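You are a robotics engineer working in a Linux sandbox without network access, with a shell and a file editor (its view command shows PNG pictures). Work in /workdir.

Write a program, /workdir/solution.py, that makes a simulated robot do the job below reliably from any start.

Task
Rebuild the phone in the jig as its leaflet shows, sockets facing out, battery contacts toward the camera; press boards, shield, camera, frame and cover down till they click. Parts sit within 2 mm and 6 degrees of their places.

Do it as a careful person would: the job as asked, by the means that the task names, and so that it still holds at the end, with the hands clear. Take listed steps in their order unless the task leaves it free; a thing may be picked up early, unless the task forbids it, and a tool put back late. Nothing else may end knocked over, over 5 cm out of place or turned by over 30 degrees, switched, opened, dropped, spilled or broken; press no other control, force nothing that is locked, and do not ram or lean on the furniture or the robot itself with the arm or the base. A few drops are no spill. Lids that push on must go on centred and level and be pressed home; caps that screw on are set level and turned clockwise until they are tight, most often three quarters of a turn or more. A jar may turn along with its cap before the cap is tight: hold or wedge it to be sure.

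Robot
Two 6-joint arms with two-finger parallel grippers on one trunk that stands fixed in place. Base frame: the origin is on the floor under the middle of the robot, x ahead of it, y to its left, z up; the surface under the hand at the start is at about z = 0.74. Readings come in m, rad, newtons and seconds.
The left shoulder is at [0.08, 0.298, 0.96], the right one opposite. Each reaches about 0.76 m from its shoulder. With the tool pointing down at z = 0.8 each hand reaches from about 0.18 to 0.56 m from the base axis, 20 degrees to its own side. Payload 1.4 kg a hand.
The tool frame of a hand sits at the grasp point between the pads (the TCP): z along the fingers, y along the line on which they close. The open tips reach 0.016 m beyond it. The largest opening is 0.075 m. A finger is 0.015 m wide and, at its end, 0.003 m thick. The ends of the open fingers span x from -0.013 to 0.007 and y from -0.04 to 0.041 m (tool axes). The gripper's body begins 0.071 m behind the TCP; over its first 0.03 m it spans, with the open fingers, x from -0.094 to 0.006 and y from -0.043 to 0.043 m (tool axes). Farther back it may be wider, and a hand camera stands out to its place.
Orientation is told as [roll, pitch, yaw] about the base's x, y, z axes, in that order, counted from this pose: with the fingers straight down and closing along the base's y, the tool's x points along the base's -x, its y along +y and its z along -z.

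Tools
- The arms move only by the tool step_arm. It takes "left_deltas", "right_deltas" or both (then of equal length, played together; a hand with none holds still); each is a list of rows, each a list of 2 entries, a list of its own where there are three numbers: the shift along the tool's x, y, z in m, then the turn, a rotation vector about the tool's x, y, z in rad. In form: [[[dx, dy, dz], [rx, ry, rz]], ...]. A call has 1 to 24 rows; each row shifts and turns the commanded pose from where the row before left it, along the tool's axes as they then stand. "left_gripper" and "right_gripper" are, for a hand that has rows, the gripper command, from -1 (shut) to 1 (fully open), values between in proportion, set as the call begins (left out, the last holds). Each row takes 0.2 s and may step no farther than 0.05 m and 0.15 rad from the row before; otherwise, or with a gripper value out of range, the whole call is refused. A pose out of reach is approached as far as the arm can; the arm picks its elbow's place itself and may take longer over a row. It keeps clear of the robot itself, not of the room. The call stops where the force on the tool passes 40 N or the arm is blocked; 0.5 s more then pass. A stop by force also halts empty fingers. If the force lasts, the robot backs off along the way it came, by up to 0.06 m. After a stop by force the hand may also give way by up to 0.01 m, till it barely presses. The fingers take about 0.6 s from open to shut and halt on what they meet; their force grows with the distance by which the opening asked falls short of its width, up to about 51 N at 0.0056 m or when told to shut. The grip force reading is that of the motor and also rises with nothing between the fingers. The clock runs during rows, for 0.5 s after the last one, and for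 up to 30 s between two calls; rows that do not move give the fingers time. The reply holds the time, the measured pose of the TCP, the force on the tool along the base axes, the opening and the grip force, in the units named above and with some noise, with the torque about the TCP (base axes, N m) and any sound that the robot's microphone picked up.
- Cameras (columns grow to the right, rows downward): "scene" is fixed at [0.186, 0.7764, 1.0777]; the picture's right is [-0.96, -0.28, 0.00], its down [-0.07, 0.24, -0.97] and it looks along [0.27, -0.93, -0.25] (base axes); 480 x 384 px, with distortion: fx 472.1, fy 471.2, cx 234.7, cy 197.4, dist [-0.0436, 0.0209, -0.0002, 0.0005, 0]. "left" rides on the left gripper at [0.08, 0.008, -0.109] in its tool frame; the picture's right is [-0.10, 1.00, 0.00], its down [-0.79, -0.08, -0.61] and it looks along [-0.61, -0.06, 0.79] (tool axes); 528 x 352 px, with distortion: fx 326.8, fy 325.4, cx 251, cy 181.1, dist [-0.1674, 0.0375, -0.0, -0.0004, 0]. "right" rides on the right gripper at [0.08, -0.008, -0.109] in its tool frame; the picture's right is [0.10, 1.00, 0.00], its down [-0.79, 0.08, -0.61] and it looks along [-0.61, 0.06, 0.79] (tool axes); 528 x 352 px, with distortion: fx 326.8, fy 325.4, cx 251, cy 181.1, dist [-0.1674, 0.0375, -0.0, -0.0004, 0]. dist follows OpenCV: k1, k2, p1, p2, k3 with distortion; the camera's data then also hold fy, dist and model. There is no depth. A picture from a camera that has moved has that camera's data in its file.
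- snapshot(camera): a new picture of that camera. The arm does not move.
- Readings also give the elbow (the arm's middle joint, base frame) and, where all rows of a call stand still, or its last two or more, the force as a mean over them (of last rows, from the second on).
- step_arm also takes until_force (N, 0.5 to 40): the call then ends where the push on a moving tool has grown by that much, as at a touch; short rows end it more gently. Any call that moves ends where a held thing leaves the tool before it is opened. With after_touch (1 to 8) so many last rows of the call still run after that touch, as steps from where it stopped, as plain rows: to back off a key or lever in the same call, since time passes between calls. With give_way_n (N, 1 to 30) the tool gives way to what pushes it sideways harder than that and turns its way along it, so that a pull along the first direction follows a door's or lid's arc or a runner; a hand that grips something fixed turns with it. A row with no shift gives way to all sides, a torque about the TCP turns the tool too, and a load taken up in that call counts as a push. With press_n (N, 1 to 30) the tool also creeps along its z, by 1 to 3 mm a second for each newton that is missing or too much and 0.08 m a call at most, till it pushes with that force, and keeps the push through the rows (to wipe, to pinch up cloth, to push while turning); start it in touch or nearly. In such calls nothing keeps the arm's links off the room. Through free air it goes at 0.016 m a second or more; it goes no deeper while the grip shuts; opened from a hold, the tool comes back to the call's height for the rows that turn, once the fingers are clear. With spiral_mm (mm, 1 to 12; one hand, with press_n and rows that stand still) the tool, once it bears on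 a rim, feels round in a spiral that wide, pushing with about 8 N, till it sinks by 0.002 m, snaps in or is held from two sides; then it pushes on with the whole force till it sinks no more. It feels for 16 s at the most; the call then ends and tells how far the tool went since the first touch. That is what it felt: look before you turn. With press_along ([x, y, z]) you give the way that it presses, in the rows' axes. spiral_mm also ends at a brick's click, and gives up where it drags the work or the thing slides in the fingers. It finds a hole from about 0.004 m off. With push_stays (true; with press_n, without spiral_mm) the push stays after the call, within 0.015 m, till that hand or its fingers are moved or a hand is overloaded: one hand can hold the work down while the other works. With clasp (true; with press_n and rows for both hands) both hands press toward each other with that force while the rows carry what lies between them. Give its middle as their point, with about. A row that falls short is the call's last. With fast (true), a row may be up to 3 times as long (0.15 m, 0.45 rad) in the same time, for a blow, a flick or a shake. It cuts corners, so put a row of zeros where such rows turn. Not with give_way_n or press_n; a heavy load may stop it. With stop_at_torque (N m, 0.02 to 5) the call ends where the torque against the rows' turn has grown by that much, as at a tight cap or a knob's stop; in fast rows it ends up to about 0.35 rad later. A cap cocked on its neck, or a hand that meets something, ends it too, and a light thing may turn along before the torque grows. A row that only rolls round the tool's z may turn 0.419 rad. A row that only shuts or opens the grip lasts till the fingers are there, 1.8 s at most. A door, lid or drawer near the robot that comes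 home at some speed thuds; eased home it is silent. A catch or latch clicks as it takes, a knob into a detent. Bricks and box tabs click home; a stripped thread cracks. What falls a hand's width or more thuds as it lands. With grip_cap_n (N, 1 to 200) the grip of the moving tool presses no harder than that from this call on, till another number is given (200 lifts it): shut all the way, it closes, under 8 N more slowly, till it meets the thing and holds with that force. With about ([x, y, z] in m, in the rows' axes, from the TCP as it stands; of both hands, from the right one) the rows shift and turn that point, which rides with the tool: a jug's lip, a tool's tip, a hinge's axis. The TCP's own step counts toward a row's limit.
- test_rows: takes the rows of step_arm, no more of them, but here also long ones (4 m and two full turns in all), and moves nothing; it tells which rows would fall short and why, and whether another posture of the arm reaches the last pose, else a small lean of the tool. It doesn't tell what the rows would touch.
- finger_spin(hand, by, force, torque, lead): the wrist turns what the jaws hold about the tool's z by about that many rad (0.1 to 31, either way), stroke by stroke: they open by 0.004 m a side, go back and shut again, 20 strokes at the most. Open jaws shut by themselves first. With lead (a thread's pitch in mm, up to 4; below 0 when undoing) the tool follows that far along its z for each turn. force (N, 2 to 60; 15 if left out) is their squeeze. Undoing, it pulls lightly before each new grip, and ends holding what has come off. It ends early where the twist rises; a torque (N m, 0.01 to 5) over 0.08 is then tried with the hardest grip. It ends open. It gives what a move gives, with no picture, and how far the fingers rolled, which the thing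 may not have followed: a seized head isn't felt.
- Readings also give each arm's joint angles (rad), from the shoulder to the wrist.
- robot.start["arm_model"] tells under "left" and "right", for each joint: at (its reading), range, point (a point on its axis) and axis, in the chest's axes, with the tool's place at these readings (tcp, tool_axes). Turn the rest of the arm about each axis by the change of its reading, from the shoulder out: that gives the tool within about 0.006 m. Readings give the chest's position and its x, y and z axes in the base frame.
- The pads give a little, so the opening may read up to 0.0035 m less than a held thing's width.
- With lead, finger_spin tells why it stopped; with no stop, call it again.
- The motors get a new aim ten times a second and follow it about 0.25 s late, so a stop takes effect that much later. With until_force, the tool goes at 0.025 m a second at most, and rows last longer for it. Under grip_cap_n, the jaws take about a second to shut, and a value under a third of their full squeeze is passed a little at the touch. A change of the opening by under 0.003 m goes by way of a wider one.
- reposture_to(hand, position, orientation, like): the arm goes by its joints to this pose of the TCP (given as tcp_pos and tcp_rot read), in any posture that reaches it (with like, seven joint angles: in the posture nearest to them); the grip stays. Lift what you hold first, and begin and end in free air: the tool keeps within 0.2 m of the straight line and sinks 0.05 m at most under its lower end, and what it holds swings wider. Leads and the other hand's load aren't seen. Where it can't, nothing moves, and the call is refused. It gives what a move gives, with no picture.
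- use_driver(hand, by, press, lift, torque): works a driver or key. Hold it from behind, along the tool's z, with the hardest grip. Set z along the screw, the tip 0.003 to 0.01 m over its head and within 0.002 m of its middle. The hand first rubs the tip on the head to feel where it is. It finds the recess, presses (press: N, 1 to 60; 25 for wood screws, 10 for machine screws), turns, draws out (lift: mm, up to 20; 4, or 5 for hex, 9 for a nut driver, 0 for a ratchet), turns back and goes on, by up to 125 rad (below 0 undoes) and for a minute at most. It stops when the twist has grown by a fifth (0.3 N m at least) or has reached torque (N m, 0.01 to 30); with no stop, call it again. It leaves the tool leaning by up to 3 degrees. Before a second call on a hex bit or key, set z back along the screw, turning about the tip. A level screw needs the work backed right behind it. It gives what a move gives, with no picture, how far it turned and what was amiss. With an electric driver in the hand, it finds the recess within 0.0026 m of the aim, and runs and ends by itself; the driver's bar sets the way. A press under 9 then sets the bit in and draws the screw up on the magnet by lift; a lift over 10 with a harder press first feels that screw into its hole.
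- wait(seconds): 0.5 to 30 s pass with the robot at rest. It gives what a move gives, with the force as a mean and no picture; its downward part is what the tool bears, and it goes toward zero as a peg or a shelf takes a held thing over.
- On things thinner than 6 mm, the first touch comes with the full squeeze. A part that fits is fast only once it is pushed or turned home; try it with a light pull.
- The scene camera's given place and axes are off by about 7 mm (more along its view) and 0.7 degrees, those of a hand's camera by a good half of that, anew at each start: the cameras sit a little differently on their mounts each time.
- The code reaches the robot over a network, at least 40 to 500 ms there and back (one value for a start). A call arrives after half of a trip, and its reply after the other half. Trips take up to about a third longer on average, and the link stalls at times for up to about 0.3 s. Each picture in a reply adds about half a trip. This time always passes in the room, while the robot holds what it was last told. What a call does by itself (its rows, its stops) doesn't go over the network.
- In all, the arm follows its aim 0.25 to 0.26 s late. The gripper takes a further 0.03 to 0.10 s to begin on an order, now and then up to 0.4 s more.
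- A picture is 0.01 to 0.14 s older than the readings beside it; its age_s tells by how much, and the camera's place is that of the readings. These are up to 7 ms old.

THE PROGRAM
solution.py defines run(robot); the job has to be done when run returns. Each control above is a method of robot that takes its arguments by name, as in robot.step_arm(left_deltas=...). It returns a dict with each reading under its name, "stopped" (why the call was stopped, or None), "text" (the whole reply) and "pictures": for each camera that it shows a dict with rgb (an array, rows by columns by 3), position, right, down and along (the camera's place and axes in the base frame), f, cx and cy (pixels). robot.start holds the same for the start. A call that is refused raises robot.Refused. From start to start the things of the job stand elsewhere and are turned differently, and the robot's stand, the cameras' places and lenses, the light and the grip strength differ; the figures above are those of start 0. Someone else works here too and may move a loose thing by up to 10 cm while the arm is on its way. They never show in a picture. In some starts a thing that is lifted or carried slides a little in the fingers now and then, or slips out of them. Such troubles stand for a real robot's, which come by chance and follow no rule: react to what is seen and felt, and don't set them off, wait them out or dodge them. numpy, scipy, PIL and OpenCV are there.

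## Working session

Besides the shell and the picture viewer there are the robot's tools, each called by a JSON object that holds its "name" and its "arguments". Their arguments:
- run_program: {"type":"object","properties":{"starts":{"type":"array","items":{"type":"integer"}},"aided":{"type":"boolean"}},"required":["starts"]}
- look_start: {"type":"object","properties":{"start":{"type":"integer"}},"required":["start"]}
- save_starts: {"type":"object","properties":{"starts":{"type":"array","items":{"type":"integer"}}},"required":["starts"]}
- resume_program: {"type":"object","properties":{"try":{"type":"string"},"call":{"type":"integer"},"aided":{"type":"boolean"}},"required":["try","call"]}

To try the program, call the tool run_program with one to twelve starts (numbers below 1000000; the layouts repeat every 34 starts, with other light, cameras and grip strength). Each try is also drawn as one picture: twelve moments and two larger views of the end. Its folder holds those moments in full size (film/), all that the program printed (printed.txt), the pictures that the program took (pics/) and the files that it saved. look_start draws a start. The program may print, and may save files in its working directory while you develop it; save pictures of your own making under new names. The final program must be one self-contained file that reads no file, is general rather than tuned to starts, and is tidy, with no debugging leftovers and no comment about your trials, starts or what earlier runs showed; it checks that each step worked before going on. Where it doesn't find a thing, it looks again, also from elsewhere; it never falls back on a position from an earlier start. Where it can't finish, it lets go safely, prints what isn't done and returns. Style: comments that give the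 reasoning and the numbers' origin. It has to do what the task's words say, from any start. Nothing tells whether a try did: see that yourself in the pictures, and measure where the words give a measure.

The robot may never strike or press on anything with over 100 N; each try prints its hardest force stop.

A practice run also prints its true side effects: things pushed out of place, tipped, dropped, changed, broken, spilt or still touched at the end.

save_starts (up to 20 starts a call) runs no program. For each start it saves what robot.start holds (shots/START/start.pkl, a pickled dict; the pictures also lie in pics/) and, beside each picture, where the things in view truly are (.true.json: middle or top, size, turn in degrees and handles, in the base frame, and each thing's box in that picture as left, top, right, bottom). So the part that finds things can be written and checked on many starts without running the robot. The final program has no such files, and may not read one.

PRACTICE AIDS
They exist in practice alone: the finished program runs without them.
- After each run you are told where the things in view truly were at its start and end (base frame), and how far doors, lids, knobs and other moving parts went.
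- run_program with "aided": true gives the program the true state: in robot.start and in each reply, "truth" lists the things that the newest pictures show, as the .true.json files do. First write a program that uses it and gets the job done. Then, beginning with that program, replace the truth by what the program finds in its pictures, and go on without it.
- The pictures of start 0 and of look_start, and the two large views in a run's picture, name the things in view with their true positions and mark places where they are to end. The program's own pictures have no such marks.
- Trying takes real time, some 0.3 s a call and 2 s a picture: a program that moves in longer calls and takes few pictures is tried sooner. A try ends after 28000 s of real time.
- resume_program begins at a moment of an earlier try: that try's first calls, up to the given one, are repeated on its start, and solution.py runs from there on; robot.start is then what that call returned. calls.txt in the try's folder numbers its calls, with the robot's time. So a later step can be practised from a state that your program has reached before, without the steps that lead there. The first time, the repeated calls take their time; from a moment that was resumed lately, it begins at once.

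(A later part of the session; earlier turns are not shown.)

```bash
cd /workdir; cat src/d_arm.py
```

```text
# ---------------------------------------------------------------------------------------------
# Moving. "Tool" is the TCP as it is read, "hand" is where the fingers truly are.

TABLE = 740.0
CRUISE = 825.0          # height of the TCP between places: 45 mm under the tips is left above the finished phone
DOWN = np.diag([-1.0, 1.0, -1.0])
# Between the tips' corners on the camera's side, the lowest ones when tilted. They touch 1.4 mm beyond their visible end.
TIP = np.array([6.5, 0.0, 17.4])


class Trouble(Exception):
    """A step did not work; it may work from a new look."""


def tool_axes(heading, tilt):
    """Fingers that close level and lean from straight down toward that heading (degrees)."""
    return turn([0, 0, np.radians(heading)]) @ turn([0, -np.radians(tilt), 0]) @ DOWN


def line(start, end, step=40.0):
    """Poses from start to end, within the 50 mm and 0.15 rad that a row may take."""
    twist = twist_between(start, end)
    count = int(max(1, np.ceil(np.linalg.norm(twist[:3]) / step), np.ceil(np.linalg.norm(twist[3:]) / 0.13)))
    return [moved(start, twist * (i + 1) / count) for i in range(count)]


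class Linkage:
    """An arm's joints, as robot.start tells them."""

    def __init__(self, start, side):
        model = start["arm_model"][side]
        chest = pose(1000 * np.array(start["chest position"]), np.array(start["chest axes"]).T)
        self.used = [i for i, (low, high) in enumerate(model["range"]) if high > low]
        self.rest, self.range = np.array(model["at"])[self.used], np.array(model["range"])[self.used]
        self.points = apply(chest, 1000 * np.array(model["point"])[self.used])
        axes = np.array(model["axis"])[self.used] @ chest[:3, :3].T
        self.axes = axes / np.linalg.norm(axes, axis=1, keepdims=True)
        self.tool = chest @ pose(1000 * np.array(model["tcp"]), Rotation.from_matrix(np.array(model["tool_axes"]).T).as_matrix())

    def forward(self, joints):
        """The tool's pose, and its twist for each joint's turn."""
        chain, points, axes = np.eye(4), [], []
        for point, axis, angle in zip(self.points, self.axes, joints - self.rest):
            points.append(apply(chain, point))
            axes.append(chain[:3, :3] @ axis)
            rotation = turn(axis * angle)
            chain = chain @ pose(point - rotation @ point, rotation)
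        tool = chain @ self.tool
        return tool, np.vstack([np.cross(axes, tool[:3, 3] - np.array(points)).T, np.transpose(axes)])

    def solve(self, tool, joints=None):
        """The joints that come nearest to that pose, and by how much they miss it (mm, with 200 mm to a rad)."""
        joints, weights = self.rest if joints is None else joints, np.repeat([1, 200], 3)
        for _ in range(25):
            reached, jacobian = self.forward(joints)
            miss, jacobian = weights * twist_between(reached, tool), weights[:, None] * jacobian
            if np.linalg.norm(miss) < 0.05:
                break
            step = np.linalg.solve(jacobian.T @ jacobian + 10 * np.eye(6), jacobian.T @ miss)
            joints = np.clip(joints + step / max(1, np.abs(step).max() / 0.4), *self.range.T)
        return joints, np.linalg.norm(miss)

    def reaches(self, tool):
        """With room for the command to lead the tool. With its elbow bent by under 0.6 rad the arm does not keep still."""
        joints, miss = self.solve(tool)
        return miss < 0.3 and joints[2] > 0.6 and (np.abs(joints[:, None] - self.range) > 0.06).all()


class ReadingError:
    """The twist about the TCP that takes the camera from where it is read to where it is.

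    It is a Gaussian process over the pictures so far. Its parts: offsets of the joints (the stated
    2 to 6 degrees), the camera's mount, a sag that changes smoothly with posture, a drift from
    picture to picture, the links' bending while the hand pushes (0.4 mm a newton), and the error in
    the first fix of the site that is looked at.
    """

    JOINTS, MOUNT, SITE = 0.028, spread(4, 0.4), spread((12, 12, 0.3), (0.05, 0.05, 2))
    SAG, NEAR_SAG, DRIFT, BENDING = spread(2.5, 0.4), spread(0.5, 0.1), spread(0.4, 0.06), spread(0.8, 0.2)

    def __init__(self, linkage, mount):
        self.linkage, self.mount = linkage, mount
        self.samples, self.errors, self.noises = [], [], []
        self.inverse_kernel, self.kernel = np.zeros((0, 0)), np.zeros((0, 0))

    def sample(self, joints, site, age, pushing):
        tool, jacobian = self.linkage.forward(joints)
        pivot = pose(-tool[:3, 3])
        return dict(joints=joints, time=len(self.samples) - 1 + age, fix=site.fix, pushing=pushing,
                    arm=np.hstack([self.JOINTS * jacobian, adjoint(pivot @ tool @ self.mount) @ np.sqrt(self.MOUNT)]),
                    site=adjoint(pivot @ site.base.pose) @ np.sqrt(self.SITE))

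    def covariance(self, a, b):
        apart = np.sum((a["joints"] - b["joints"]) ** 2)
        return (a["arm"] @ b["arm"].T + (a["fix"] is b["fix"]) * a["site"] @ b["site"].T
                + self.SAG * np.exp(-apart / (2 * 0.7 ** 2)) + self.NEAR_SAG * np.exp(-apart / (2 * 0.15 ** 2))
                + self.DRIFT * 0.5 ** abs(a["time"] - b["time"])
                + self.BENDING * a["pushing"] * b["pushing"] * 0.8 ** abs(a["time"] - b["time"]))

    def with_samples(self, sample):
        return np.hstack([np.zeros((6, 0))] + [self.covariance(sample, other) for other in self.samples])

    def learn(self, joints, site, error, noise, pushing=False):
        sample = self.sample(joints, site, 1, pushing)
        cross = self.with_samples(sample)
        self.kernel = np.block([[self.kernel, cross.T], [cross, self.covariance(sample, sample) + noise]])
        self.inverse_kernel = np.linalg.inv(self.kernel)
        self.samples.append(sample)
        self.errors.extend(error)

    def predict(self, joints, site, age=0, pushing=False):
        """The error and its spread; age counts the pictures since the last one."""
        sample = self.sample(joints, site, age, pushing)
        cross = self.with_samples(sample)
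        gain = cross @ self.inverse_kernel
        return gain @ np.array(self.errors), self.covariance(sample, sample) - gain @ cross.T


class Arm:
    STIFFNESS = 1000 * np.array([80, 80, 80, 12, 10, 10])       # N mm a rad, from the force read at known leads
    PLAY = 0.0055       # rad by which the first joint's motor turns before the arm follows; no weight takes that up

    def __init__(self, robot, side, sounds):
        self.robot, self.side, self.sounds = robot, side, sounds
        self.linkage = Linkage(robot.start, side)
        self.slack, self.swing = 0.0, self.linkage.rest[0]
        self.read(robot.start)
        self.command, self.held, self.eased = self.tool, None, False
        self.pushing, self.load = False, np.zeros(3)        # whether the tips may be in touch, and the push asked of them
        picture = Picture(robot.start["pictures"][side])
        self.mount = inverse(self.tool) @ picture.pose
        self.error = ReadingError(self.linkage, self.mount)

        # The fingers' place before the camera is found from their own edges, as that of a carried thing.
        self.fingers = Thing("fingers", fingers_shape(self.gap))
        self.fingers.pose, self.fingers.carried = inverse(self.mount) @ pose([0, 0, -2]), True
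        self.fingers.spread = spread((4, 3, 5), 0.4)
        view = best_view(picture, picture.pose, self.tool[:3, 3], spread(0, 0), [self.fingers], good=0.7)
        self.fingers.pose, self.fingers.spread = view.pose_of(self.fingers), view.spread_of(self.fingers)

    def read(self, reply):
        side = self.side
        axes = Rotation.from_euler("xyz", reply[side + "_tcp_rot"]).as_matrix() @ DOWN
        tool = pose(1000 * np.array(reply[side + "_tcp_pos"]), axes)
        # The joints' own readings are rounded to 0.5 mm at the tips; the tool's is finer.
        self.joints = self.linkage.solve(tool, np.array(reply[side + "_joint angles"])[self.linkage.used])[0]
        self.slack = np.clip(self.slack + self.swing - self.joints[0], -self.PLAY / 2, self.PLAY / 2)
        self.swing = self.joints[0]
        self.tool = moved(tool, self.slack * self.linkage.forward(self.joints)[1][:, 0])
        self.gap, self.force = 1000 * reply[side + "_finger_gap"], np.array(reply[side + "_force"])
        self.listen(reply)

    def listen(self, reply):
        for heard in re.findall("heard: (.*)", reply.get("text", "")):
            self.sounds.extend(re.findall("[a-z]+", heard))

    def picture(self):
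        # Shut on nothing, the pads give way by about 1 mm each while the gap reads 0.
        self.fingers.reshape(fingers_shape(self.gap if self.gap > 0.2 else -2))
        reply = self.robot.snapshot(camera=self.side)
        self.listen(reply)
        return Picture(reply["pictures"][self.side])

    def camera(self, site, age=0):
        """Where the camera truly is, and the spread of that about the TCP."""
        error, error_spread = self.error.predict(self.joints, site, age, self.pushing)
        return moved(self.tool, error) @ self.mount, error_spread

    def hand(self, site):
        return self.camera(site)[0] @ self.fingers.pose

    def tool_for(self, hand, site):
        """The reading at which the hand will truly have that pose."""
        true_tool = tool = hand @ inverse(self.mount @ self.fingers.pose)
        joints = None
        for _ in range(2):
            joints = self.linkage.solve(tool, joints)[0]
            tool = moved(true_tool, -self.error.predict(joints, site)[0])
        return tool

    def command_turned(self, change):
        joints = self.linkage.solve(self.command, self.joints)[0]
        return self.linkage.forward(joints + change)[0] @ inverse(self.linkage.forward(joints)[0]) @ self.command

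    def move(self, poses, gap=None, **options):
        """Commands those poses in turn. After a stop the command is the reading."""
        if gap is not None:
            options[self.side + "_gripper"] = float(np.clip(gap / 37.5 - 1, -1, 1))
        if gap is not None and self.eased:
            options["grip_cap_n"], self.eased = 200, False
        for first in range(0, len(poses), 24):
            rows, before = [], self.command
            for target in poses[first:first + 24]:
                twist, self.command = to_twist(inverse(self.command) @ target), target
                rows.append([(twist[:3] / 1000).tolist(), twist[3:].tolist()])
            try:
                reply = self.robot.step_arm(**{self.side + "_deltas": rows}, **options)
            except self.robot.Refused as refusal:
                self.command = before
                raise Trouble(refusal) from None
            self.read(reply)
            if reply["stopped"]:
                self.command, self.pushing, self.load = self.tool, False, np.zeros(3)
                raise Trouble(reply["stopped"])

    def grip(self, gap):
        self.move([self.command] * 2, gap)

    def ease(self, force):
        """Squeezes with no more than that (N) till the fingers are moved."""
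        self.move([self.command], grip_cap_n=force)
        self.eased = True

    def travel(self, tool, gap=None):
        """Straight up to the cruising height, then by the joints to a place at or above it."""
        start = raised(self.command, max(0, CRUISE - self.command[2, 3]))
        tool = raised(tool, max(0, CRUISE - tool[2, 3]))
        first, last = self.linkage.solve(start, self.joints)[0], self.linkage.solve(tool)[0]
        poses = line(self.command, start, 15)
        count = int(np.ceil(np.abs(last - first).max() / 0.085))
        for share in np.linspace(0, 1, count + 1)[1:]:
            between = self.linkage.forward(first + share * (last - first))[0]
            poses += line(poses[-1], raised(between, max(0, CRUISE - between[2, 3])), 45)
        self.move(poses, gap)

    def shift(self, tool, step=8):
        """Moves the command by what the reading lacks of that pose, so that the sag stays allowed for."""
        self.move(line(self.command, moved(self.command, twist_between(self.tool, tool)), step))

    def step(self, miss, frame, window):
        """Adds most of a missing twist (mm and degrees, in that frame) to the command.

        The joints stick and then jump by 1 to 3 mm at the tips, so they are turned as little as will
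        do. The window tells how much each entry of the twist matters.
        """
        slopes = adjoint(inverse(frame) @ pose(self.tool[:3, 3])) @ self.linkage.forward(self.joints)[1]
        slopes *= (DEGREES / window)[:, None]
        change = np.linalg.solve(slopes.T @ slopes + np.diag(0.03 * (slopes ** 2).sum(0)), slopes.T @ (miss / window))
        self.move(line(self.command, self.command_turned(0.8 * change), 5))

    def creep(self, tool, frame, window):
        """Steps toward a reading till it is missed by less than the window, or till something is heard."""
        heard = len(self.sounds)
        for _ in range(10):
            miss = DEGREES * to_twist(inverse(frame) @ tool @ inverse(self.tool) @ frame)
            if (np.abs(miss) < window).all() or len(self.sounds) > heard:
                return
            self.step(miss, frame, np.array(window))

    def bear(self, force):
        """Has the fingertips push with that much more force (N) than before the first call.

        Merely lowering the command would bend the soft wrist and let the tips slide off. So each
        joint's command leads by its share of the torque, divided by its stiffness.
        """
        tool, jacobian = self.linkage.forward(self.joints)
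        change, self.load, self.pushing = force - self.load, np.array(force, float), True
        torque = jacobian.T @ np.r_[change, np.cross(tool[:3, :3] @ TIP, change)]
        target = self.command_turned(torque / self.STIFFNESS)
        self.move(line(self.command, target, 6) + [target])

    def relax(self):
        """Takes back the push that is read. The joints' friction, 1 N or more, keeps the hand from rising by that."""
        for _ in range(3):
            if self.pushing and self.force[2] > 0.9:
                self.bear(np.array([0, 0, self.load[2] + self.force[2]]))
        self.pushing, self.load = False, np.zeros(3)

    def lift(self):
        """Rises from among the parts.

        The shoulder sticks for some 0.03 rad, in which the other joints would swing the tips by 15 mm.
        So it alone turns, till the tips are above the parts.
        """
        self.relax()
        clear = self.tool[2, 3] + 7
        for change in (0.03, 0.015, 0.015, 0.015):
            if self.tool[2, 3] < clear:
                self.move([self.command_turned([0, -change, 0, 0, 0, 0])])
        self.move(line(self.command, raised(self.command, 20), 10))
```

```bash
cd /workdir; cat src/e_bench.py
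```

```text
# ---------------------------------------------------------------------------------------------
# The bench: what stands where.

REACH = (250, 775, -525, 525)       # the stretch of the table in which the arms can work


class Part(Thing):
    """A part of the phone, and how it is handled.

    home:   where it lies on its board
    seat:   where it belongs, on the chassis
    hold:   x and y of the middle of what the fingers take it by
    widths: its width there along x and along y; None where the fingers have no room
    tips:   the least and the most height of the fingertips over its underside
    rim:    the height, over its seat, of the wall that it goes into or over
    press:  where it is pressed till it clicks; None if it only lies in its pocket
    """

    def __init__(self, name, solids, home, seat, widths, tips, rim, hold=(0, 0), press=None):
        super().__init__(name, solids)
        self.home, self.seat, self.widths, self.tips = home, pose(seat), widths, tips
        self.rim, self.hold, self.press = rim, hold, press
        self.half = np.abs(self.corners[:, :2]).max(0)
        # A lid is hooked over the phone's far end and then shut, so it is steered by its far edge; the others by their middle.
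        self.lid = self.half[1] > 50
        self.lead = pose([0, self.half[1] * self.lid, 0])
        self.round = name == "buzzer"
        self.alike = {"buzzer": 1, "camera": 90, "shield": 180, "speaker": 180}.get(name, 360)     # degrees after which it looks the same
        self.site, self.clicked = None, False
        self.mistaken = []      # places where something else was taken for it
        self.former = None      # its pose in the hand before it was last seen to slide

    def entry(self, height, beyond=0.0):
        """Its pose on the way in, from its seat. A lid may lie beyond that, and has its near end up by 0.1 rad."""
        return pose([0, beyond * self.lid, height]) @ self.lead @ pose(axes=turn([-0.1 * self.lid, 0, 0])) @ inverse(self.lead)


class Site:
    """The jig or a board, standing level on the mat, with the things that go with it."""

    def __init__(self, base, foot, layout):
        self.base, self.foot, self.layout = base, foot, layout
        self.parts = list(layout)
        self.fix = None

    @property
    def things(self):
        return [self.base] + self.parts

    def receive(self, part):
        part.site, part.carried = self, False
        self.parts.append(part)

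    def give_up(self, part):
        part.site = None
        self.parts.remove(part)


def make_parts():
    """In the leaflet's order."""
    return [
        Part("logic board", logic_shape(), pose((-46, 39.5, 14.15)), (0.05, 8.8, 4.95), (15.8, 13.9), (0.3, 2.1), 0.3, (13, 14.85), (0, 14.85, 0.75)),
        Part("shield", shield_shape(), pose((34, 56, 12)), (-11, 23.6, 5.45), (20.3, 16.3), (0.9, 2.1), 1.9, press=(0, 0, 2.65)),
        Part("camera", camera_shape(), pose((-8, -14, 13.95)), (0.05, 46.1, 3.2), (11.8, 11.8), (1.7, 3.3), 1.7, press=(0, 0, 7.1)),
        Part("buzzer", buzzer_shape(), pose((40, -14, 13.9)), (17.15, 46.7, 3.6), (10.7, 10.7), (0.3, 1.9), 1.3),
        Part("earphone socket", earphone_shape(), pose((-56, -14, 14)), (-17.55, 46.45, 3.1), (8.8, 13.8), (1.3, 3), 1.8),
        Part("port board", port_shape(), pose((-42, -60, 14.05)), (-10.45, -47.95, 3.5), (8.6, 12), (1, 2.5), 1.5, (0.5, 0), (0.5, 0, 3.95)),
        Part("speaker", speaker_shape(), pose((22, -60, 13.9)), (14.05, -48, 3.2), (16.8, 12.1), (1.3, 3), 1.9),
        Part("frame", frame_shape(), pose((-46, 27, 11.25)), (0.1, -0.1, 2.2), (59.1, None), (-1.2, 2), 2.6, (0, -28), (0, 14, 7.7)),
        Part("battery", battery_shape(), pose((0, -76, 13.85), yaw=90), (-4.4, -15.7, 3.5), (39.4, 45.6), (2.3, 3.9), 6.4),
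        Part("cover", cover_shape(), pose((46, 25, 11.8)), (0.1, -0.1, 6.25), (58.8, None), (0.6, 2.6), 3.6, (0, -28), (0, 0, 4.85)),
    ]


class Bench:
    AT_REST = spread((0.7, 0.7, 0.05), (0.1, 0.1, 1.5))     # a part on its post, or the chassis in the jig
    WANDER = spread((0.15, 0.15, 0.01), (0.02, 0.02, 0.2))  # added for each picture, as their errors are alike
    NUDGED = spread((4, 4, 0.5), (1, 1, 8))
    SLID = spread((0.2, 1, 2.5), (8, 0.5, 0.5))     # x is the line on which the fingers close
    WANDER_IN_HAND = spread(0.08, 0.05)

    def __init__(self, robot):
        self.sounds = []
        self.arms = [Arm(robot, side, self.sounds) for side in ("left", "right")]
        self.built = {}         # the parts in the phone, with their poses on the chassis
        self.parts = make_parts()
        self.chassis = Thing("chassis", chassis_shape())
        self.jig = Site(Thing("jig", jig_shape()), TABLE + 24, {self.chassis: np.eye(4)})
        self.boards = [Site(Thing("white board", white_board_shape()), TABLE, {part: part.home for part in self.parts[:7]}),
                       Site(Thing("grey board", grey_board_shape()), TABLE, {part: part.home for part in self.parts[7:]})]
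        self.sites = [self.jig] + self.boards
        for site in self.sites:
            for thing in site.parts:
                thing.site = site

    def build_in(self, part):
        """A part that has clicked sits within 0.3 mm of its seat, which is closer than it can be measured."""
        self.jig.give_up(part)
        offset = to_twist(inverse(self.chassis.pose @ part.seat) @ part.pose)
        self.built[part] = part.seat @ from_twist(offset * (0 if part.clicked else 0.7))
        self.rebuild()

    def single_out(self, part):
        part.pose = self.chassis.pose @ self.built.pop(part)
        self.jig.receive(part)
        self.rebuild()

    def rebuild(self):
        """What is in the phone moves with the chassis, so it is seen as one thing with it."""
        self.chassis.reshape(chassis_shape() + [solid.placed(at) for part, at in self.built.items() for solid in part.solids])

    def park(self, arm):
        side = 1 if arm.side == "left" else -1
        tool = pose([230, 340 * side, 1000], tool_axes(0, 0))
        if np.linalg.norm(arm.tool[:3, 3] - tool[:3, 3]) > 60:
            arm.travel(tool)

    def take_turn(self, arm):
        for other in self.arms:
            if other is not arm:
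                self.park(other)

    def overlook(self, arm, point, distance=270, heading=0, least_tilt=0):
        """Takes the camera to where it has that point in the part of its picture that the fingers leave free."""
        self.take_turn(arm)
        ray = np.array([0, -0.25, 1]) / np.hypot(0.25, 1)
        for tilt in range(least_tilt, 46, 5):
            tool = pose(axes=tool_axes(heading, tilt))
            camera = tool @ arm.mount
            sight = camera[:3, :3] @ ray
            tool[:3, 3] = point - camera[:3, 3] - sight * max(distance, (point[2] - camera[2, 3] - CRUISE) / sight[2])
            if arm.linkage.reaches(tool):
                arm.travel(tool, None if arm.held else 75)
                return True
        return False

    def seek(self, arm, site, picture):
        """Looks for a site all over a picture; gives the view that fits, or None."""
        camera = picture.pose
        hiding = [thing for thing in (arm.fingers, arm.held) if thing]
        known = site.fix is not None
        offsets = {thing: inverse(site.base.pose) @ thing.pose if known else site.layout[thing] for thing in site.parts}
        offsets[site.base] = np.eye(4)
        solids = [solid.placed(offsets[thing]) for thing in site.things for solid in thing.solids]

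        def matches(limits, yaws, count):
            plan = Plan(picture, camera, [(thing, thing.pose) for thing in hiding], limits, TABLE + 12, 3.5)
            return plan.matches(solids, site.foot, yaws, 175, count=count)

        places = matches(REACH, range(0, 360, 10), 4)
        if known:
            places += matches(span(150, 150, *site.base.pose[:2, 3]), yaw_of(site.base.pose) + np.array([-8, 0, 8]), 1)
        best = None
        for at in places:
            copies = [copy.copy(thing) for thing in site.things]
            for thing, twin in zip(site.things, copies):
                twin.pose, twin.spread = at @ offsets[thing], self.AT_REST * (thing is not site.base)
            # The match has fixed the direction to the site. Its distance and slant are as poor as the readings.
            ray, camera_spread = at[:3, 3] - camera[:3, 3], spread(4, (2.5, 2.5, 4))
            camera_spread[:3, :3] += 0.04 ** 2 * np.outer(ray, ray)
            view = best_view(picture, camera, at[:3, 3], camera_spread, copies, hiding, restarts=1)
            if best is None or view.merit > best.merit:
                best = view
        if best is None or best.merit < 100 or best.support(*best.traced) < 0.55:
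            return None
        return best

    def sight(self, arm, site, picture):
        """Finds a site anew, and fixes its pose if it had none or has been moved."""
        view = self.seek(arm, site, picture)
        if view is None:
            return False
        seen_from = inverse(view.poses[0]) @ view.camera
        if site.fix is not None:
            camera, camera_spread = arm.camera(site, 1)
            miss = twist_between(camera @ inverse(arm.mount), site.base.pose @ seen_from @ inverse(arm.mount))
            if miss @ np.linalg.solve(camera_spread + spread(2, 0.5), miss) > 30:
                site.fix = None
        if site.fix is None:
            site.fix, site.base.pose = object(), view.poses[0]
            believed = arm.camera(site, 1)[0] @ inverse(seen_from)
            site.base.pose = pose([*believed[:2, 3], site.foot], yaw=yaw_of(believed))
        for thing, twin, at in zip(site.parts, view.traced[1:], view.poses[1:]):
            thing.pose, thing.spread = site.base.pose @ inverse(view.poses[0]) @ at, self.AT_REST
        true_tool = site.base.pose @ seen_from @ inverse(arm.mount)
        arm.error.learn(arm.joints, site, twist_between(arm.tool, true_tool), spread(1.5, 0.4))
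        return True

    def survey(self):
        """Sweeps the mat within reach, each arm its own half, till the jig and both boards are found."""
        left, right = self.arms
        for arm, x, y in [(left, 520, 150), (right, 540, -150), (left, 580, 0), (right, 520, -300), (left, 500, 300),
                          (right, 620, 30), (left, 420, 100), (right, 420, -100), (left, 650, 200), (right, 650, -200)]:
            if all(site.fix for site in self.sites):
                return
            if self.overlook(arm, np.array([x, y, TABLE]), 360):
                picture = arm.picture()
                for site in self.sites:
                    if site.fix is None:
                        self.sight(arm, site, picture)
        missing = [site.base.name for site in self.sites if site.fix is None]
        if missing:
            raise Trouble("not found: " + ", ".join(missing))

    def acquaint(self, arm, site):
        """An arm that has not seen a site yet is off by too much for the edges alone."""
        if not any(sample["fix"] is site.fix for sample in arm.error.samples):
            self.resight(arm, site)

    def resight(self, arm, site):
        for distance, heading in ((290, 0), (380, 0), (320, 30), (320, -30)):
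            if self.overlook(arm, site.base.pose[:3, 3], distance, heading) and self.sight(arm, site, arm.picture()):
                return
        raise Trouble(f"the {site.base.name} is not to be seen")

    @staticmethod
    def slide(arm, at_tips):
        """Carries a spread from the fingertips, with x across them and z upright, to the held part."""
        hand = inverse(arm.held.pose) @ arm.fingers.pose
        carry = adjoint(pose(apply(hand, TIP), yaw=np.degrees(np.arctan2(hand[1, 1], hand[0, 1]))))
        return carry @ at_tips @ carry.T

    def look(self, arm, site):
        """Takes a picture and brings the camera's pose and those of the things in it up to date."""
        picture = arm.picture()
        carried = [thing for thing in (arm.fingers, arm.held) if thing]
        for thing in site.parts:
            thing.spread = thing.spread + self.WANDER
        for thing in carried:
            thing.spread = thing.spread + self.WANDER_IN_HAND
        camera, camera_spread = arm.camera(site, 1)
        unsure = np.trace(camera_spread[:3, :3]) > 3 ** 2
        view = best_view(picture, camera, arm.tool[:3, 3], 2 * camera_spread, site.things + carried, good=0.55, restarts=5 * unsure)
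        held = arm.held
        # An edge behind a held part can feign a slide, so its former pose is heard again in each picture.
        if held and held.former is not None and view.anew(held, held.former, held.spread).merit > view.merit_of(held):
            held.pose, held.former = held.former, None
            view = View(picture, camera, arm.tool[:3, 3], 2 * camera_spread, view.traced, guess=view.unknowns)
        for index, part in enumerate(view.traced):
            if isinstance(part, Part) and view.sought[index] > 10 and (part.carried or view.support(part) < 0.3):
                wider = part.spread + (self.slide(arm, self.SLID) if part.carried else self.NUDGED)
                second = view.anew(part, part.pose, wider, 2)
                # If the part has not moved, the wider spread alone gains up to about 2 and 0.04 for each point.
                if second.merit > view.merit_of(part) + 2.5 + 0.05 * second.sought[0] and second.support(*second.traced) > 0.4:
                    guess = view.unknowns.copy()
                    part.former, part.spread, guess[1 + index] = part.pose, wider, second.unknowns[1]
                    view = View(picture, camera, arm.tool[:3, 3], 2 * camera_spread, view.traced, guess=guess)
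        # A right fit finds 0.35 to 0.8 of the edges, a wrong one up to 0.35. Less will do if it is close to what was expected.
        if view.support(*site.things) > (0.3 if np.sum(view.unknowns[0] ** 2) < 6 else 0.42):
            arm.error.learn(arm.joints, site, twist_between(arm.tool, view.camera @ inverse(arm.mount)), 0.5 * view.spread_of(),
                            arm.pushing)
            carried += site.parts
        for thing in carried:
            if view.support(thing) > 0.3:
                thing.pose, thing.spread = view.pose_of(thing), view.spread_of(thing)
        return view

    def weigh(self, part, views, guess, guess_spread):
        """Fits a part in the phone to several views, from a guess of its pose on the chassis. Gives merit, pose and spread."""
        merit = 0
        for view in views:
            chassis = view.pose_of(self.chassis)
            fit = view.anew(part, chassis @ guess, guess_spread)
            merit, guess, guess_spread = merit + fit.merit, inverse(chassis) @ fit.poses[0], fit.spread_of(*fit.traced) + self.WANDER
        return merit, guess, guess_spread

    def nearest_site(self, point):
        return min(self.sites, key=lambda site: np.linalg.norm(site.base.pose[:2, 3] - point[:2]))

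    def spot(self, arm, part, view, target):
        """Seeks a part round a point, lying on whatever is there. Gives its pose, or None."""
        picture, camera, last = view.picture, view.camera, part.pose
        others = [thing for site in self.sites for thing in site.things if thing is not part]
        placed = [(thing, inverse(camera) @ thing.pose) for thing in others]
        hiding = [(arm.fingers, arm.fingers.pose)] + [(thing, at) for thing, at in placed if isinstance(thing, Part)]
        plan = Plan(picture, camera, hiding, span(105, 105, *target[:2]), TABLE + 6 + part.height, max(0.7, part.half.max() / 16))
        # Metal may look darker than it is, which comes to the same as a brighter ground.
        grounds = MAT_COLOUR, (165, 165, 162), (250, 250, 245), (70, 72, 75)
        guesses = [board.base.pose @ part.home for board in self.boards if part in board.layout]
        for at in (at for ground in grounds for at in plan.matches(part.solids, TABLE + 6, range(0, 360, 15), 70, ground, 5)):
            # It rests on the highest thing that lies behind it in the picture, or else on the mat.
            points = apply(inverse(camera) @ at, part.corners[::3] * [0.6, 0.6, 0] + [*(0.4 * np.array(part.hold)), 0])
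            behind = apply(camera, points * (cast(points[:, :2] / points[:, 2:], placed)[0] / points[:, 2])[:, None])
            foot = max(TABLE, np.percentile(behind[:, 2], 85))
            ray = raised(at, part.height)[:3, 3] - camera[:3, 3]
            top = camera[:3, 3] + ray * (foot + part.height - camera[2, 3]) / ray[2]
            guesses += [pose([*top[:2], foot], yaw=yaw) for yaw in (yaw_of(at), yaw_of(last))]

        fits = []
        for at in guesses:
            # Of the turns that look alike, the one nearest to its last is the likeliest.
            twin = copy.copy(part)
            twin.pose = pose(at[:3, 3], yaw=yaw_of(at) + part.alike * np.round((yaw_of(last) - yaw_of(at)) / part.alike))
            twin.spread = spread((2, 2, 1.5), (4, 4, 8))
            fit = View(picture, camera, at[:3, 3], spread(0, 0), [twin], others + [arm.fingers])
            apart = np.linalg.norm([at[:2, 3] - place[:2, 3] for place in [last] + part.mistaken], axis=1)
            doubt = apart[0] / 30 + 8 * np.sum(apart[1:] < 10)
            if fit.support(twin) > 0.4 and fit.merit > doubt + 2:
                twin.pose, twin.spread = fit.poses[0], fit.spread_of(twin)
                fits.append((fit.merit - doubt, doubt, twin))

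        # Edges that the known things explain as well speak for nothing, so what counts is the whole picture's gain.
        def merit(things):
            return View(picture, camera, target, spread(0, 0), others + things, [arm.fingers]).merit

        bare = merit([])
        gains = [(merit([twin]) - bare - doubt, twin.pose) for _, doubt, twin in sorted(fits, key=lambda fit: -fit[0])[:8]]
        gain, at = max(gains, key=lambda pair: pair[0], default=(0, None))
        return at if gain > 2 else None

    def search(self, part):
        """Looks for a part round the place where it was last, from ever farther around."""
        around = [(0, 0, 0), (0, 0, 30), (0, 0, -30), (-80, 0, 0), (0, 100, 0), (0, -100, 0), (80, 0, 0),
                  (-90, 130, 0), (-90, -130, 0), (70, 170, 0), (70, -170, 0), (-180, 0, 0), (0, 0, 15)]
        for x, y, heading in around:
            target = np.r_[part.pose[:2, 3] + [x, y], TABLE + 6]
            site = self.nearest_site(target)
            for arm in sorted(self.arms, key=lambda arm: np.linalg.norm(arm.linkage.points[0] - target)):
                self.acquaint(arm, site)
                if self.overlook(arm, target, 170 + part.half.max(), heading, 0 if x or y else 20):
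                    at = self.spot(arm, part, self.look(arm, site), target)
                    if at is not None:
                        part.pose, part.spread = at, spread((1.5, 1.5, 1), (2, 2, 8))
                        return self.nearest_site(part.pose[:3, 3]).receive(part)
                    break
        raise Trouble(f"the {part.name} is not to be found")
```

```bash
cd /workdir; head -c 29000 src/f_job.py
```

```text
# ---------------------------------------------------------------------------------------------
# The job.

class Grasp:
    """Which arm takes a part, and how: the hand's pose in the part's axes."""

    def __init__(self, arm, part, heading, tilt):
        self.arm, self.part, self.heading = arm, part, heading
        self.width = part.widths[heading // 90 % 2]
        self.hand = pose(axes=tool_axes(90 + heading, tilt))
        self.tip = np.r_[part.hold, np.mean(part.tips)]
        if part.round:
            # It touches the pads along one upright line, and is squeezed out once the top of that leaves them.
            # So the fingers' corner is put where that point lies equally far inside both of its edges.
            self.tip[1] = (part.height - self.tip[2]) * np.tan(np.radians(tilt - 45))
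        self.hand[:3, 3] = self.tip - self.hand[:3, :3] @ TIP


def levelled(at):
    return pose(at[:3, 3], yaw=yaw_of(at))


class Job:
    SQUEEZE = 3.0       # mm by which the opening asked falls short of a part's width: about 25 N
    IN_JIG = spread((0.9, 0.9, 0.15), (0.2, 0.15, 0.6))     # the phone has 1.3 mm of play there
    BEYOND = 3.5        # mm by which a lid starts beyond the phone, where the round corners leave it room sideways
    FIRM = 3.5          # N upward at which something bears the hand; the joints' friction alone reads up to 2.5

    def __init__(self, robot):
        self.bench = Bench(robot)
        self.jig, self.chassis = self.bench.jig, self.bench.chassis
        self.buzzer = next(part for part in self.bench.parts if part.round)
        self.grasp = None       # the last one taken
        self.unseen = 0         # in how many pictures running the held part has not been made out
        self.popped = 0         # how many parts have popped out and not clicked in again
        self.tampings = 2       # how often the buzzer may still be levelled

    # Places

    def seat(self, part):
        return self.chassis.pose @ part.seat

    def offset(self, part):
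        """A part's pose from its seat."""
        return inverse(self.seat(part)) @ (self.grasp.arm.camera(self.jig)[0] @ part.pose if part.carried else part.pose)

    def miss(self, part, goal):
        """The twist (mm and degrees) that the part's lead lacks of a pose given from the seat."""
        return DEGREES * twist_between(self.offset(part) @ part.lead, goal @ part.lead)

    def tips_on(self, part):
        """Where the fingertips are on the held part."""
        return apply(inverse(part.pose) @ self.grasp.arm.fingers.pose, TIP)

    # Taking a part

    def plan(self, part, goals, site, headings):
        """The best grasp that reaches a part where it lies and at those goals, or None.

        An upright hand sees best and a bent elbow moves most finely. Past a tilt of 50 degrees
        the hand's camera would come down on the table.
        """
        options = []
        for arm, heading in itertools.product(self.bench.arms, headings):
            for tilt in range(20, 51, 5) if part.widths[heading // 90 % 2] else []:
                grasp, elbow = Grasp(arm, part, heading, tilt), 1.0
                for at, where in [(levelled(part.pose), part.site)] + [(goal, site) for goal in goals]:
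                    tool = arm.tool_for(at @ grasp.hand, where)
                    if not arm.linkage.reaches(tool):
                        break
                    elbow = min(elbow, arm.linkage.solve(tool)[0][2])
                else:
                    options.append((tilt + abs(heading) / 10 + 40 * (1 - elbow) + 150 * max(0, 0.78 - elbow), grasp))
        return min(options, key=lambda option: option[0])[1] if options else None

    def fetch(self, part):
        """Takes a part so that it can go into the phone; failing that, first lays it down better turned."""
        seat = self.seat(part)
        headings = (0, -90, 90) if part.name == "battery" else (0,)
        goals = [seat, seat @ part.entry(0)]
        errand = [self.seat(self.buzzer)] if part.name == "earphone socket" else []
        grasp = self.plan(part, goals + errand, self.jig, headings) or self.plan(part, goals, self.jig, headings)
        if grasp:
            return self.pick(grasp)
        board, place = self.resting_place(part)
        for angle in sorted(range(-150, 151, 30), key=abs):
            goal = pose(place[:3, 3], yaw=yaw_of(seat) + angle)
            grasp = self.plan(part, [goal], board, (0, -90, 90, 180))
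            if grasp:
                self.pick(grasp)
                return self.set_down(part, goal @ grasp.hand, board)
        raise Trouble(f"the {part.name} is out of reach")

    def resting_place(self, part):
        """A large part has its posts. A small one is safer on the free patch amid the white board."""
        board = next(board for board in self.bench.boards if part in board.layout)
        return board, board.base.pose @ (part.home if part.half.max() > 15 else pose((10, 20, 5.6)))

    def look_at(self, arm, part):
        """Looks at a part that is to be taken. If it is not where it was, it counts as lost."""
        site, fix = part.site, part.site.fix
        for _ in range(2):
            view = self.bench.look(arm, site)
            if view.support(part) > 0.33 and view.support(*site.things) > 0.4:
                return
        if view.support(*site.things) <= 0.4:
            self.bench.resight(arm, site)
            if site.fix is not fix:
                raise Trouble(f"the {site.base.name} has been moved")
        site.give_up(part)
        part.mistaken.append(part.pose)
        raise Trouble(f"the {part.name} is not where it was")

    def pick(self, grasp):
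        bench, arm, part, site = self.bench, grasp.arm, grasp.part, grasp.part.site
        self.grasp, self.unseen = grasp, 0
        bench.take_turn(arm)
        bench.acquaint(arm, site)
        # In the phone, and round the logic board's can, the fingers have only 2.5 mm a side.
        gap = grasp.width + (4 if site is self.jig and part.half.max() < 15 else 4.5 if part.hold[0] > 5 else 8)
        low, high = part.tips
        wide = grasp.width > 30
        window = np.array([1, 3 if wide else 0.85 if part.round else 1.1 if part.half.max() < 8 else 1.6, 0.35 * (high - low), 1.5, 0.6 if wide else 1.2, 1.5])

        def target(height):
            return arm.tool_for(raised(levelled(part.pose) @ grasp.hand, height), site)

        def tips():
            return levelled(part.pose) @ pose(grasp.tip, yaw=grasp.heading)

        def tips_within(margin):
            return (np.abs(apply(inverse(tips()) @ arm.hand(site), TIP)) < window[:3] * margin).all()

        arm.travel(target(45), gap)
        self.look_at(arm, part)
        arm.shift(target(13))
        arm.creep(target(7), tips(), (1.5, 2, 2, 2, 2, 2))
        self.look_at(arm, part)
        for _ in range(8):
            arm.creep(target(0), tips(), window)
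            self.look_at(arm, part)
            if not tips_within([1.6, 1.3, 1.3]):
                continue
            arm.grip(grasp.width - self.SQUEEZE)
            # Closing may slide the part; in the phone it may also right it.
            part.spread = spread((1, 1, 0.5), (4, 4, 3)) if site is self.jig else spread((1, 1, 0.12), (1, 1, 2))
            bench.look(arm, site)
            if self.holds() and tips_within([2, 2, 1.6]):
                break
            arm.grip(gap)
            part.spread = part.spread + spread((1, 1, 0.1), (1, 1, 2))
        else:
            raise Trouble(f"no good hold of the {part.name}")
        site.give_up(part)
        part.pose, part.former, part.carried, arm.held = inverse(arm.camera(site)[0]) @ part.pose, None, True, part
        part.spread = part.spread + spread(0.15, 0.7)
        arm.lift()

    def holds(self):
        """The pads give by about 1 mm on a part; on nothing the jaws come to the opening asked."""
        return -0.7 * self.SQUEEZE < self.grasp.arm.gap - self.grasp.width < 1.5

    def let_go(self, part, site):
        """Ends the push first, as fingertips that bear on a board drag it out of its catches when they open."""
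        arm = self.grasp.arm
        part.pose, arm.held = arm.camera(site)[0] @ part.pose, None
        part.spread = spread((1, 1, 0.7), (4, 4, 3))
        site.receive(part)
        arm.relax()
        # By less than 3 mm the jaws would go by way of a wider opening, for which there is no room between the parts.
        arm.grip(self.grasp.width + (3.5 if self.grasp.width < 30 else 6))
        arm.lift()

    def set_down(self, part, hand, board):
        """Lays the held part down, with the hand turned as in that pose."""
        arm, bench = self.grasp.arm, self.bench
        place = self.resting_place(part)[1]

        def target(height):
            at = hand @ inverse(arm.fingers.pose) @ part.pose
            lowest = min(apply(at, part.corners)[:, 2].min(), apply(hand, TIP)[2])
            return arm.tool_for(pose([*(place[:2, 3] - at[:2, 3]), place[2, 3] - lowest + height]) @ hand, board)

        bench.acquaint(arm, board)
        arm.travel(target(45))
        bench.look(arm, board)
        arm.shift(target(13))
        for height in (6, 0.5):
            arm.creep(target(height), place, (1.5, 1.5, 1, 2, 2, 2))
            bench.look(arm, board)
        self.let_go(part, board)
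        part.pose = pose([*part.pose[:2, 3], place[2, 3]], yaw=yaw_of(part.pose))
        part.spread = spread((2, 2, 0.1), (0.5, 0.5, 5))

    def lay_aside(self, part):
        """It is laid as it is to go into the phone, but a long part rather as its posts stand."""
        arm, (board, place) = self.grasp.arm, self.resting_place(part)
        hands = [at @ self.grasp.hand for at in (pose(place[:3, 3], yaw=yaw_of(self.seat(part))), place)]
        hands = [hand for hand in hands if arm.linkage.reaches(arm.tool_for(hand, board))] or hands[:1]
        self.set_down(part, hands[-1 if part.half.max() > 25 else 0], board)

    # Putting it in

    def jolt(self):
        """When touched, the phone may shift in the jig; it is never far from its middle."""
        if self.grasp.part.name == "frame":
            return      # the little that the frame leaves in view of the chassis would only mislead
        chassis, base = self.chassis, self.jig.base.pose
        chassis.pose = base @ from_twist(0.85 * to_twist(inverse(base) @ chassis.pose))
        chassis.spread = 0.72 * chassis.spread + 0.28 * self.IN_JIG

    def look_in(self, arm):
        part = arm.held
        if arm.pushing:
            self.jolt()
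        if arm.pushing and part:
            # What is pushed on may swivel between the pads.
            part.spread = part.spread + self.bench.slide(arm, spread(0, (1.5, 0, 0)))
        view = self.bench.look(arm, self.jig)
        if part and not self.holds():
            raise Trouble(f"the {part.name} has left the fingers")
        self.unseen = self.unseen + 1 if part and view.support(part) < 0.25 else 0

    def clicked(self, part):
        """Whether the part in work has snapped in. Which part a pop comes from is not to be heard, so pops are counted."""
        while self.bench.sounds:
            sound = self.bench.sounds.pop(0)
            if sound == "snap" and part.press and not part.clicked:
                part.clicked = True
            else:
                self.popped = max(0, self.popped + (sound == "pop") - (sound == "snap"))
        return part.clicked

    @staticmethod
    def window(part):
        """How closely a part is steered: the pockets' bevelled rims take it in from about 0.6 mm off."""
        return np.r_[0.6, 0.9 if part.lid else 0.6, 1.5, 1.2, np.minimum(1.5, np.degrees(0.4 / part.half))]

    def hover(self, arm, part):
        """Brings the part to 3 mm over the rim. Gives False if it has slid too far in the fingers."""
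        def target(height):
            hand = self.seat(part) @ part.entry(height, self.BEYOND) @ inverse(part.pose) @ arm.fingers.pose
            return arm.tool_for(hand, self.jig)

        def well_held():
            slid = DEGREES * to_twist(inverse(part.pose) @ arm.fingers.pose @ inverse(self.grasp.hand))
            return (self.tips_on(part)[2] > part.tips[0] - 1 and np.abs(slid[3:]).max() < 12 and self.unseen < 3
                    and lean_of(target(0) @ pose(axes=DOWN)) < 58 and arm.linkage.reaches(pose([-12, 0, 0]) @ target(0)))

        self.bench.acquaint(arm, self.jig)
        if not well_held():
            return False
        arm.travel(target(45))
        self.look_in(arm)
        if not well_held():
            return False
        arm.shift(target(part.rim + 14))
        arm.creep(target(part.rim + 8), self.seat(part) @ part.lead, (1.5, 2, 2, 2, 2, 2))
        self.look_in(arm)
        window = self.window(part) * [1.3, 1.6, 1.3, 1, 1, 1]
        for _ in range(5):
            if not well_held():
                return False
            arm.creep(target(part.rim + 2.5), self.seat(part) @ part.lead, window)
            self.look_in(arm)
            if self.clicked(part) or (np.abs(self.miss(part, part.entry(part.rim + 2.5, self.BEYOND))) < 1.5 * window).all():
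                return True
        raise Trouble(f"the {part.name} does not come to rest over its place")

    def steer(self, arm, part, goal, steps, firm=FIRM, low=-np.inf, shutting=False):
        """Steers the held part toward a pose, or till it is that low, and looks.

        It goes down only by about 1 mm a step, and only till something bears it.
        """
        arm.pushing = True
        window = self.window(part) * [0.6, 0.6, 0.3, 0.7, 1, 1]
        lead = pose([*part.hold, 0]) if shutting else part.lead
        for _ in range(steps):
            miss, borne = DEGREES * twist_between(self.offset(part) @ lead, goal @ lead), arm.force[2]
            miss[3] *= not shutting
            # A reading below 0 tells that the joints' friction has to be turned round first, at about 0.3 N a mm.
            miss[2] = np.clip(miss[2], 1.5 * min(borne, 0) - 1.3, 0)
            if borne > firm:
                miss[2:5] = [borne > firm + 2, 0, 0]
            if self.clicked(part) or (np.abs(miss) < window).all():
                break
            arm.step(miss, self.seat(part) @ lead, window)
            if self.offset(part)[2, 3] < low and arm.force[2] < firm:
                break
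        if not self.clicked(part):
            self.look_in(arm)

    def rub_in(self, arm, part):
        """Rubs the level part over the rim till it has sunk into its pocket, or as far as the fingers let it.

        The camera looks along y and judges that worst. So a part that stays on the rim is swept to and fro that way.
        """
        sunk = max(0.45, 0.4 * part.rim, 1.07 * part.rim - self.tips_on(part)[2] + 0.3)
        aims, swept = [1.3, -1.3, 2.6, -2.6, 0, 0], 0
        aim = stays = 0
        for turns in range(16):
            x, y, z = self.offset(part)[:3, 3]
            aside = max(abs(x), abs(y) - swept)
            if self.clicked(part) or z < sunk and aside < 0.6 + 0.3 * (part.rim - z) + 0.03 * turns:
                return
            if aside > 5:
                break
            arrived = max(abs(x), abs(y - aim)) < 0.8
            stays += arrived and arm.force[2] > self.FIRM
            if swept or stays > 2:
                if not aims:
                    return
                aim = aims.pop(0)
                swept = max(swept, abs(aim))
            depth = 1.5 if arrived or swept else 0.4
            self.steer(arm, part, pose([0, aim, min(z, part.rim) - depth]), 5, self.FIRM + 0.2 * min(turns, 8), sunk - 0.2)
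        raise Trouble(f"the {part.name} does not go in")

    def hook_on(self, arm, part):
        """Lowers a lid's far wall behind the phone and draws it back, so that the round corners centre it. Then shuts it."""
        self.steer(arm, part, part.entry(part.rim - 2, self.BEYOND), 14)
        for turns in range(7):
            x, y, z = -self.miss(part, np.eye(4))[:3]
            low = z < part.rim - 0.6
            if self.clicked(part) or y < 0.7 and abs(x) < 0.55 + 0.1 * turns and (low or turns > 2):
                break
            if y < -2.5 or abs(x) > 4 or turns == 6:
                raise Trouble(f"the {part.name} does not go on")
            # A wall that is not yet below the rim would pass over it, so it is only brought near.
            self.steer(arm, part, part.entry(part.rim - 2, -1.6 if low else 0.8), 6, self.FIRM + 0.4 * turns)
        # The hand does not turn for this: with its far edge borne, the lid swivels between the pads.
        # A third of the grip lets it do so easily; the full one would lever that edge down on the camera and pop it.
        arm.ease(9)
        for height in (4, 0.5, -1):
            self.steer(arm, part, pose([0, -0.7, height]), 7, shutting=True)       # drawn back a little, to keep the far wall in touch

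    def push(self, arm, sideways, down):
        arm.bear(self.chassis.pose[:3, :3] @ [*sideways, -down])

    def tamp(self, arm, part, under):
        """Presses on another part with the level underside of the held one. Gives False if that has slid in the fingers."""
        seat, rim = part.seat, part.rim
        part.seat, part.rim = raised(under.seat, under.height), 0.7
        try:
            if not self.hover(arm, part):
                return False
            # Once in touch it is not steered any more, as rubbing would tip the other part.
            self.steer(arm, part, np.eye(4), 8, low=0.8)
            for force in (1.5, 3, 4.5, 6):
                if arm.force[2] < self.FIRM + 1:
                    self.push(arm, (0, 0), force)
            arm.lift()
            return True
        finally:
            part.seat, part.rim = seat, rim

    def level_buzzer(self, arm, part):
        """The buzzer's ring is tapered, and holds it at whatever slant the opening fingers leave it: up to 8 degrees."""
        buzzer = self.buzzer
        while self.tampings:
            self.tampings -= 1
            if not self.tamp(arm, part, buzzer):
                return
            self.bench.single_out(buzzer)
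            try:
                if self.inspect(arm, buzzer):
                    self.report(buzzer)
                    if lean_of(self.offset(buzzer)) < 3:
                        self.tampings = 0
            finally:
                self.bench.build_in(buzzer)

    def insert(self, part):
        arm = self.grasp.arm
        if part.name == "earphone socket":
            self.level_buzzer(arm, part)
        if not self.hover(arm, part):
            return self.lay_aside(part)
        (self.hook_on if part.lid else self.rub_in)(arm, part)
        # It is pressed while the fingers still keep it from turning.
        for force in (1.5, 3, 5, 8):
            if part.press and not self.clicked(part):
                self.push(arm, (0, 0), force)
        self.let_go(part, self.jig)
        self.check(arm, part)

    # Checking and mending

    def inspect(self, arm, part):
        """Measures a part in the phone from two sides; from one alone, farther and higher look alike. Gives whether it is there."""
        self.jolt()
        self.jolt()
        part.pose, part.spread = self.seat(part), spread((1, 1, 0.7), (4, 4, 3))
        point, views = self.seat(part)[:3, 3], []
        inward = -35 if arm.side == "left" else 35
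        for distance, heading in ((150, 0), (150, inward), (200, inward / 2), (200, -inward / 2)):
            if len(views) < 2 and self.bench.overlook(arm, point, distance + part.half[1], heading):
                view = self.bench.look(arm, self.jig)
                views += [view] * int(view.support(self.jig.base, self.chassis) > 0.42 and view.support(part) > 0.3)
        if self.clicked(part) and not self.popped:
            return True
        if not views:
            return False

        # With one side on the rim a part's top is off by only 2 or 3 px, so each way of lying is tried by itself.
        seat = inverse(self.chassis.pose) @ self.seat(part)
        rocks = part.round      # the buzzer does, about its middle, by 0.115 rad, till its edge meets the floor
        merit, at, at_spread = self.bench.weigh(part, views, seat, spread((0.5, 0.5, 0.15), (1, 1, 2)))
        fits = [(merit + 3, at, at_spread)]       # the best of eight wrong guesses gains up to 3 by chance
        if not rocks or np.linalg.norm(self.offset(part)[:3, 3]) > 1:
            fits.append(self.bench.weigh(part, views, inverse(self.chassis.pose) @ part.pose, spread(0.3, 1)))
        for angle in np.radians(range(0, 360, 45)):
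            way = np.array([np.cos(angle), np.sin(angle), 0])
            slope = 0.115 if rocks else part.rim / (2 * np.hypot(*(way[:2] * part.half)))
            guess = seat @ pose((way + [0, 0, part.rim / 2]) * (not rocks), turn(slope * np.cross(way, [0, 0, 1])))
            fits.append(self.bench.weigh(part, views, guess, spread((0.4, 0.4, 0.2), 0.7) if rocks else spread((0.7, 0.7, 0.2), (2, 2, 5))))
        _, at, part.spread = max(fits, key=lambda fit: fit[0])
        part.pose = self.chassis.pose @ at
        return True

    def check(self, arm, part):
        if not self.inspect(arm, part):
            self.jig.give_up(part)
            raise Trouble(f"the {part.name} is not in its place")

    def within(self, part, shift, height):
        """The task allows 2 mm and 6 degrees; a quarter of that is left for the error of measuring."""
        miss = DEGREES * to_twist(self.offset(part))
        lean = min(4, np.degrees(1.2 / part.half.max()) + 0.5) * height
        turned = abs(miss[5])
        if part.round:      # the buzzer is levelled afterwards
            lean, turned = 9 * height, 0
        return np.hypot(*miss[:2]) < shift + part.lid and miss[2] < height and np.hypot(*miss[3:5]) < lean and turned < 4.5 * height

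    def touch(self, part, aside=(0, 0)):
        """Sets the shut fingertips on a part in the phone. Gives the arm."""
        at = self.chassis.pose @ self.bench.built[part] if part in self.bench.built else part.pose
        point = apply(at, part.press or (*aside, part.height))
        for tilt, arm in itertools.product(range(20, 51, 5), self.bench.arms):
            hand = pose(axes=tool_axes(90 + yaw_of(self.chassis.pose), tilt))
            hand[:3, 3] = point - hand[:3, :3] @ TIP
            if arm.linkage.reaches(pose([15, 0, 0]) @ arm.tool_for(hand, self.jig)):
                break
        else:
            raise Trouble(f"the {part.name} is out of reach")
        self.bench.take_turn(arm)
        self.bench.acquaint(arm, self.jig)
        arm.travel(arm.tool_for(raised(hand, 45), self.jig), 0)
        self.look_in(arm)
        arm.shift(arm.tool_for(raised(hand, 13), self.jig))
        for height, window in ((6, 1.5), (2.5, 1), (0.6, 1)):
            arm.creep(arm.tool_for(raised(hand, height), self.jig), pose(point), (window, window, window, 3, 3, 3))
            if height > 1:
                self.look_in(arm)
        return arm

    def nudge(self, part):
        """Rubs a part toward its seat with the fingertips, and presses it down; a loose one on its higher side."""
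        away = self.offset(part)
        arm = self.touch(part, 0.45 * part.half * away[2, :2] / max(np.linalg.norm(away[2, :2]), 0.05))
        way = -(away[:2, 3] - part.height * away[:2, 2])
        way /= max(np.linalg.norm(way), 0.5)
        steps = [(0, 2.5), (1.5, 2.5), (2.5, 3), (3, 3.5), (0, 4.5)] + [(0, force) for force in (6, 9, 13) if part.press]
        for sideways, force in steps:
            if not self.clicked(part):
                self.push(arm, sideways * way, force)
        arm.lift()
        self.check(arm, part)

    def refasten(self, part):
        """After a pop, presses the parts that can be reached till as many have clicked again: the neighbours first, then all in order."""
        fastened = [other for other in self.bench.built if other.press]
        lids = [other for other in fastened if other.lid]
        if lids:
            fastened = [other for other in fastened if other.seat[2, 3] + other.height > lids[-1].seat[2, 3] + lids[-1].height - 0.1]
        neighbours = [other for other in fastened if np.linalg.norm(other.seat[:2, 3] - part.seat[:2, 3]) < 30]
        for other in neighbours + fastened:
            if self.popped:
                print(f"Something has popped; pressing the {other.name} again.")
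                arm = self.touch(other)
                for force in (3, 5, 8, 11):
                    self.clicked(other)
                    if self.popped:
                        self.push(arm, (0, 0), force)
                arm.lift()
                self.clicked(other)

    def recover(self, part):
        """Gets the hands clear after a step has failed. A part that has left the fingers counts as lost."""
        for arm in self.bench.arms:
            if arm.held and not self.holds():
                part.pose, part.carried, arm.held = arm.camera(self.jig)[0] @ part.pose, False, None
            if arm.held and self.clicked(part):
                self.let_go(part, self.jig)
            elif arm.tool[2, 3] < CRUISE - 20:
                arm.lift()

    def done(self, part):
        """A part clicks only in its place, so a click counts for more than a measurement."""
        if part.press:
            return self.clicked(part) and self.within(part, 3, 2.5)
        return self.within(part, 1.5, 1)

    def report(self, part):
        miss = DEGREES * to_twist(self.offset(part))
        angle = np.linalg.norm(miss[3:5] if part.round else miss[3:])
        print(f"The {part.name} {'has clicked in' if part.clicked else 'lies'} {np.linalg.norm(miss[:3]):.1f} mm and {angle:.1f} degrees off its place.")

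    def install(self, part):
        """Works on a part till it is seen in its place, and has clicked if it is to."""
        nudged = failed = False
        for _ in range(24):
            try:
                if failed:
                    failed = False
                    self.recover(part)
                elif part in self.bench.built:
                    return self.refasten(part)
                elif part.carried:
                    nudged = False
                    self.insert(part)
                elif part.site is None:
                    self.bench.search(part)
                elif part.site is not self.jig:
                    self.fetch(part)
                elif self.done(part):
                    if part.name == "frame":
                        self.chassis.pose = levelled(part.pose) @ inverse(part.seat)
                    self.report(part)
                    self.bench.build_in(part)
                elif part.clicked and self.popped:
                    part.clicked, self.popped = False, self.popped - 1
                elif self.within(part, 3, 3.5) and not part.clicked and not nudged:
                    nudged = True
                    self.nudge(part)
                else:
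                    self.fetch(part)
            except Trouble as trouble:
                print(trouble)
                failed = True
        raise Trouble(f"the {part.name} does not get into its place")

    def withdraw(self):
        """Lays down what is still held, and takes both hands away."""
        for arm in self.bench.arms:
            try:
                if arm.held:
                    self.lay_aside(arm.held)
                self.bench.park(arm)
            except Trouble as trouble:
                print(trouble)


def run(robot):
    job = Job(robot)
    try:
        job.bench.survey()
        for part in job.bench.parts:
            job.install(part)
    except Trouble as trouble:
        print(trouble)
    job.withdraw()
    missing = [part.name for part in job.bench.parts if part not in job.bench.built]
    if missing:
        print("Not in the phone: " + ", ".join(missing))
    if job.popped:
        print("A part has popped and has not clicked in again.")
    if not missing and not job.popped:
        print("The phone is rebuilt.")
```

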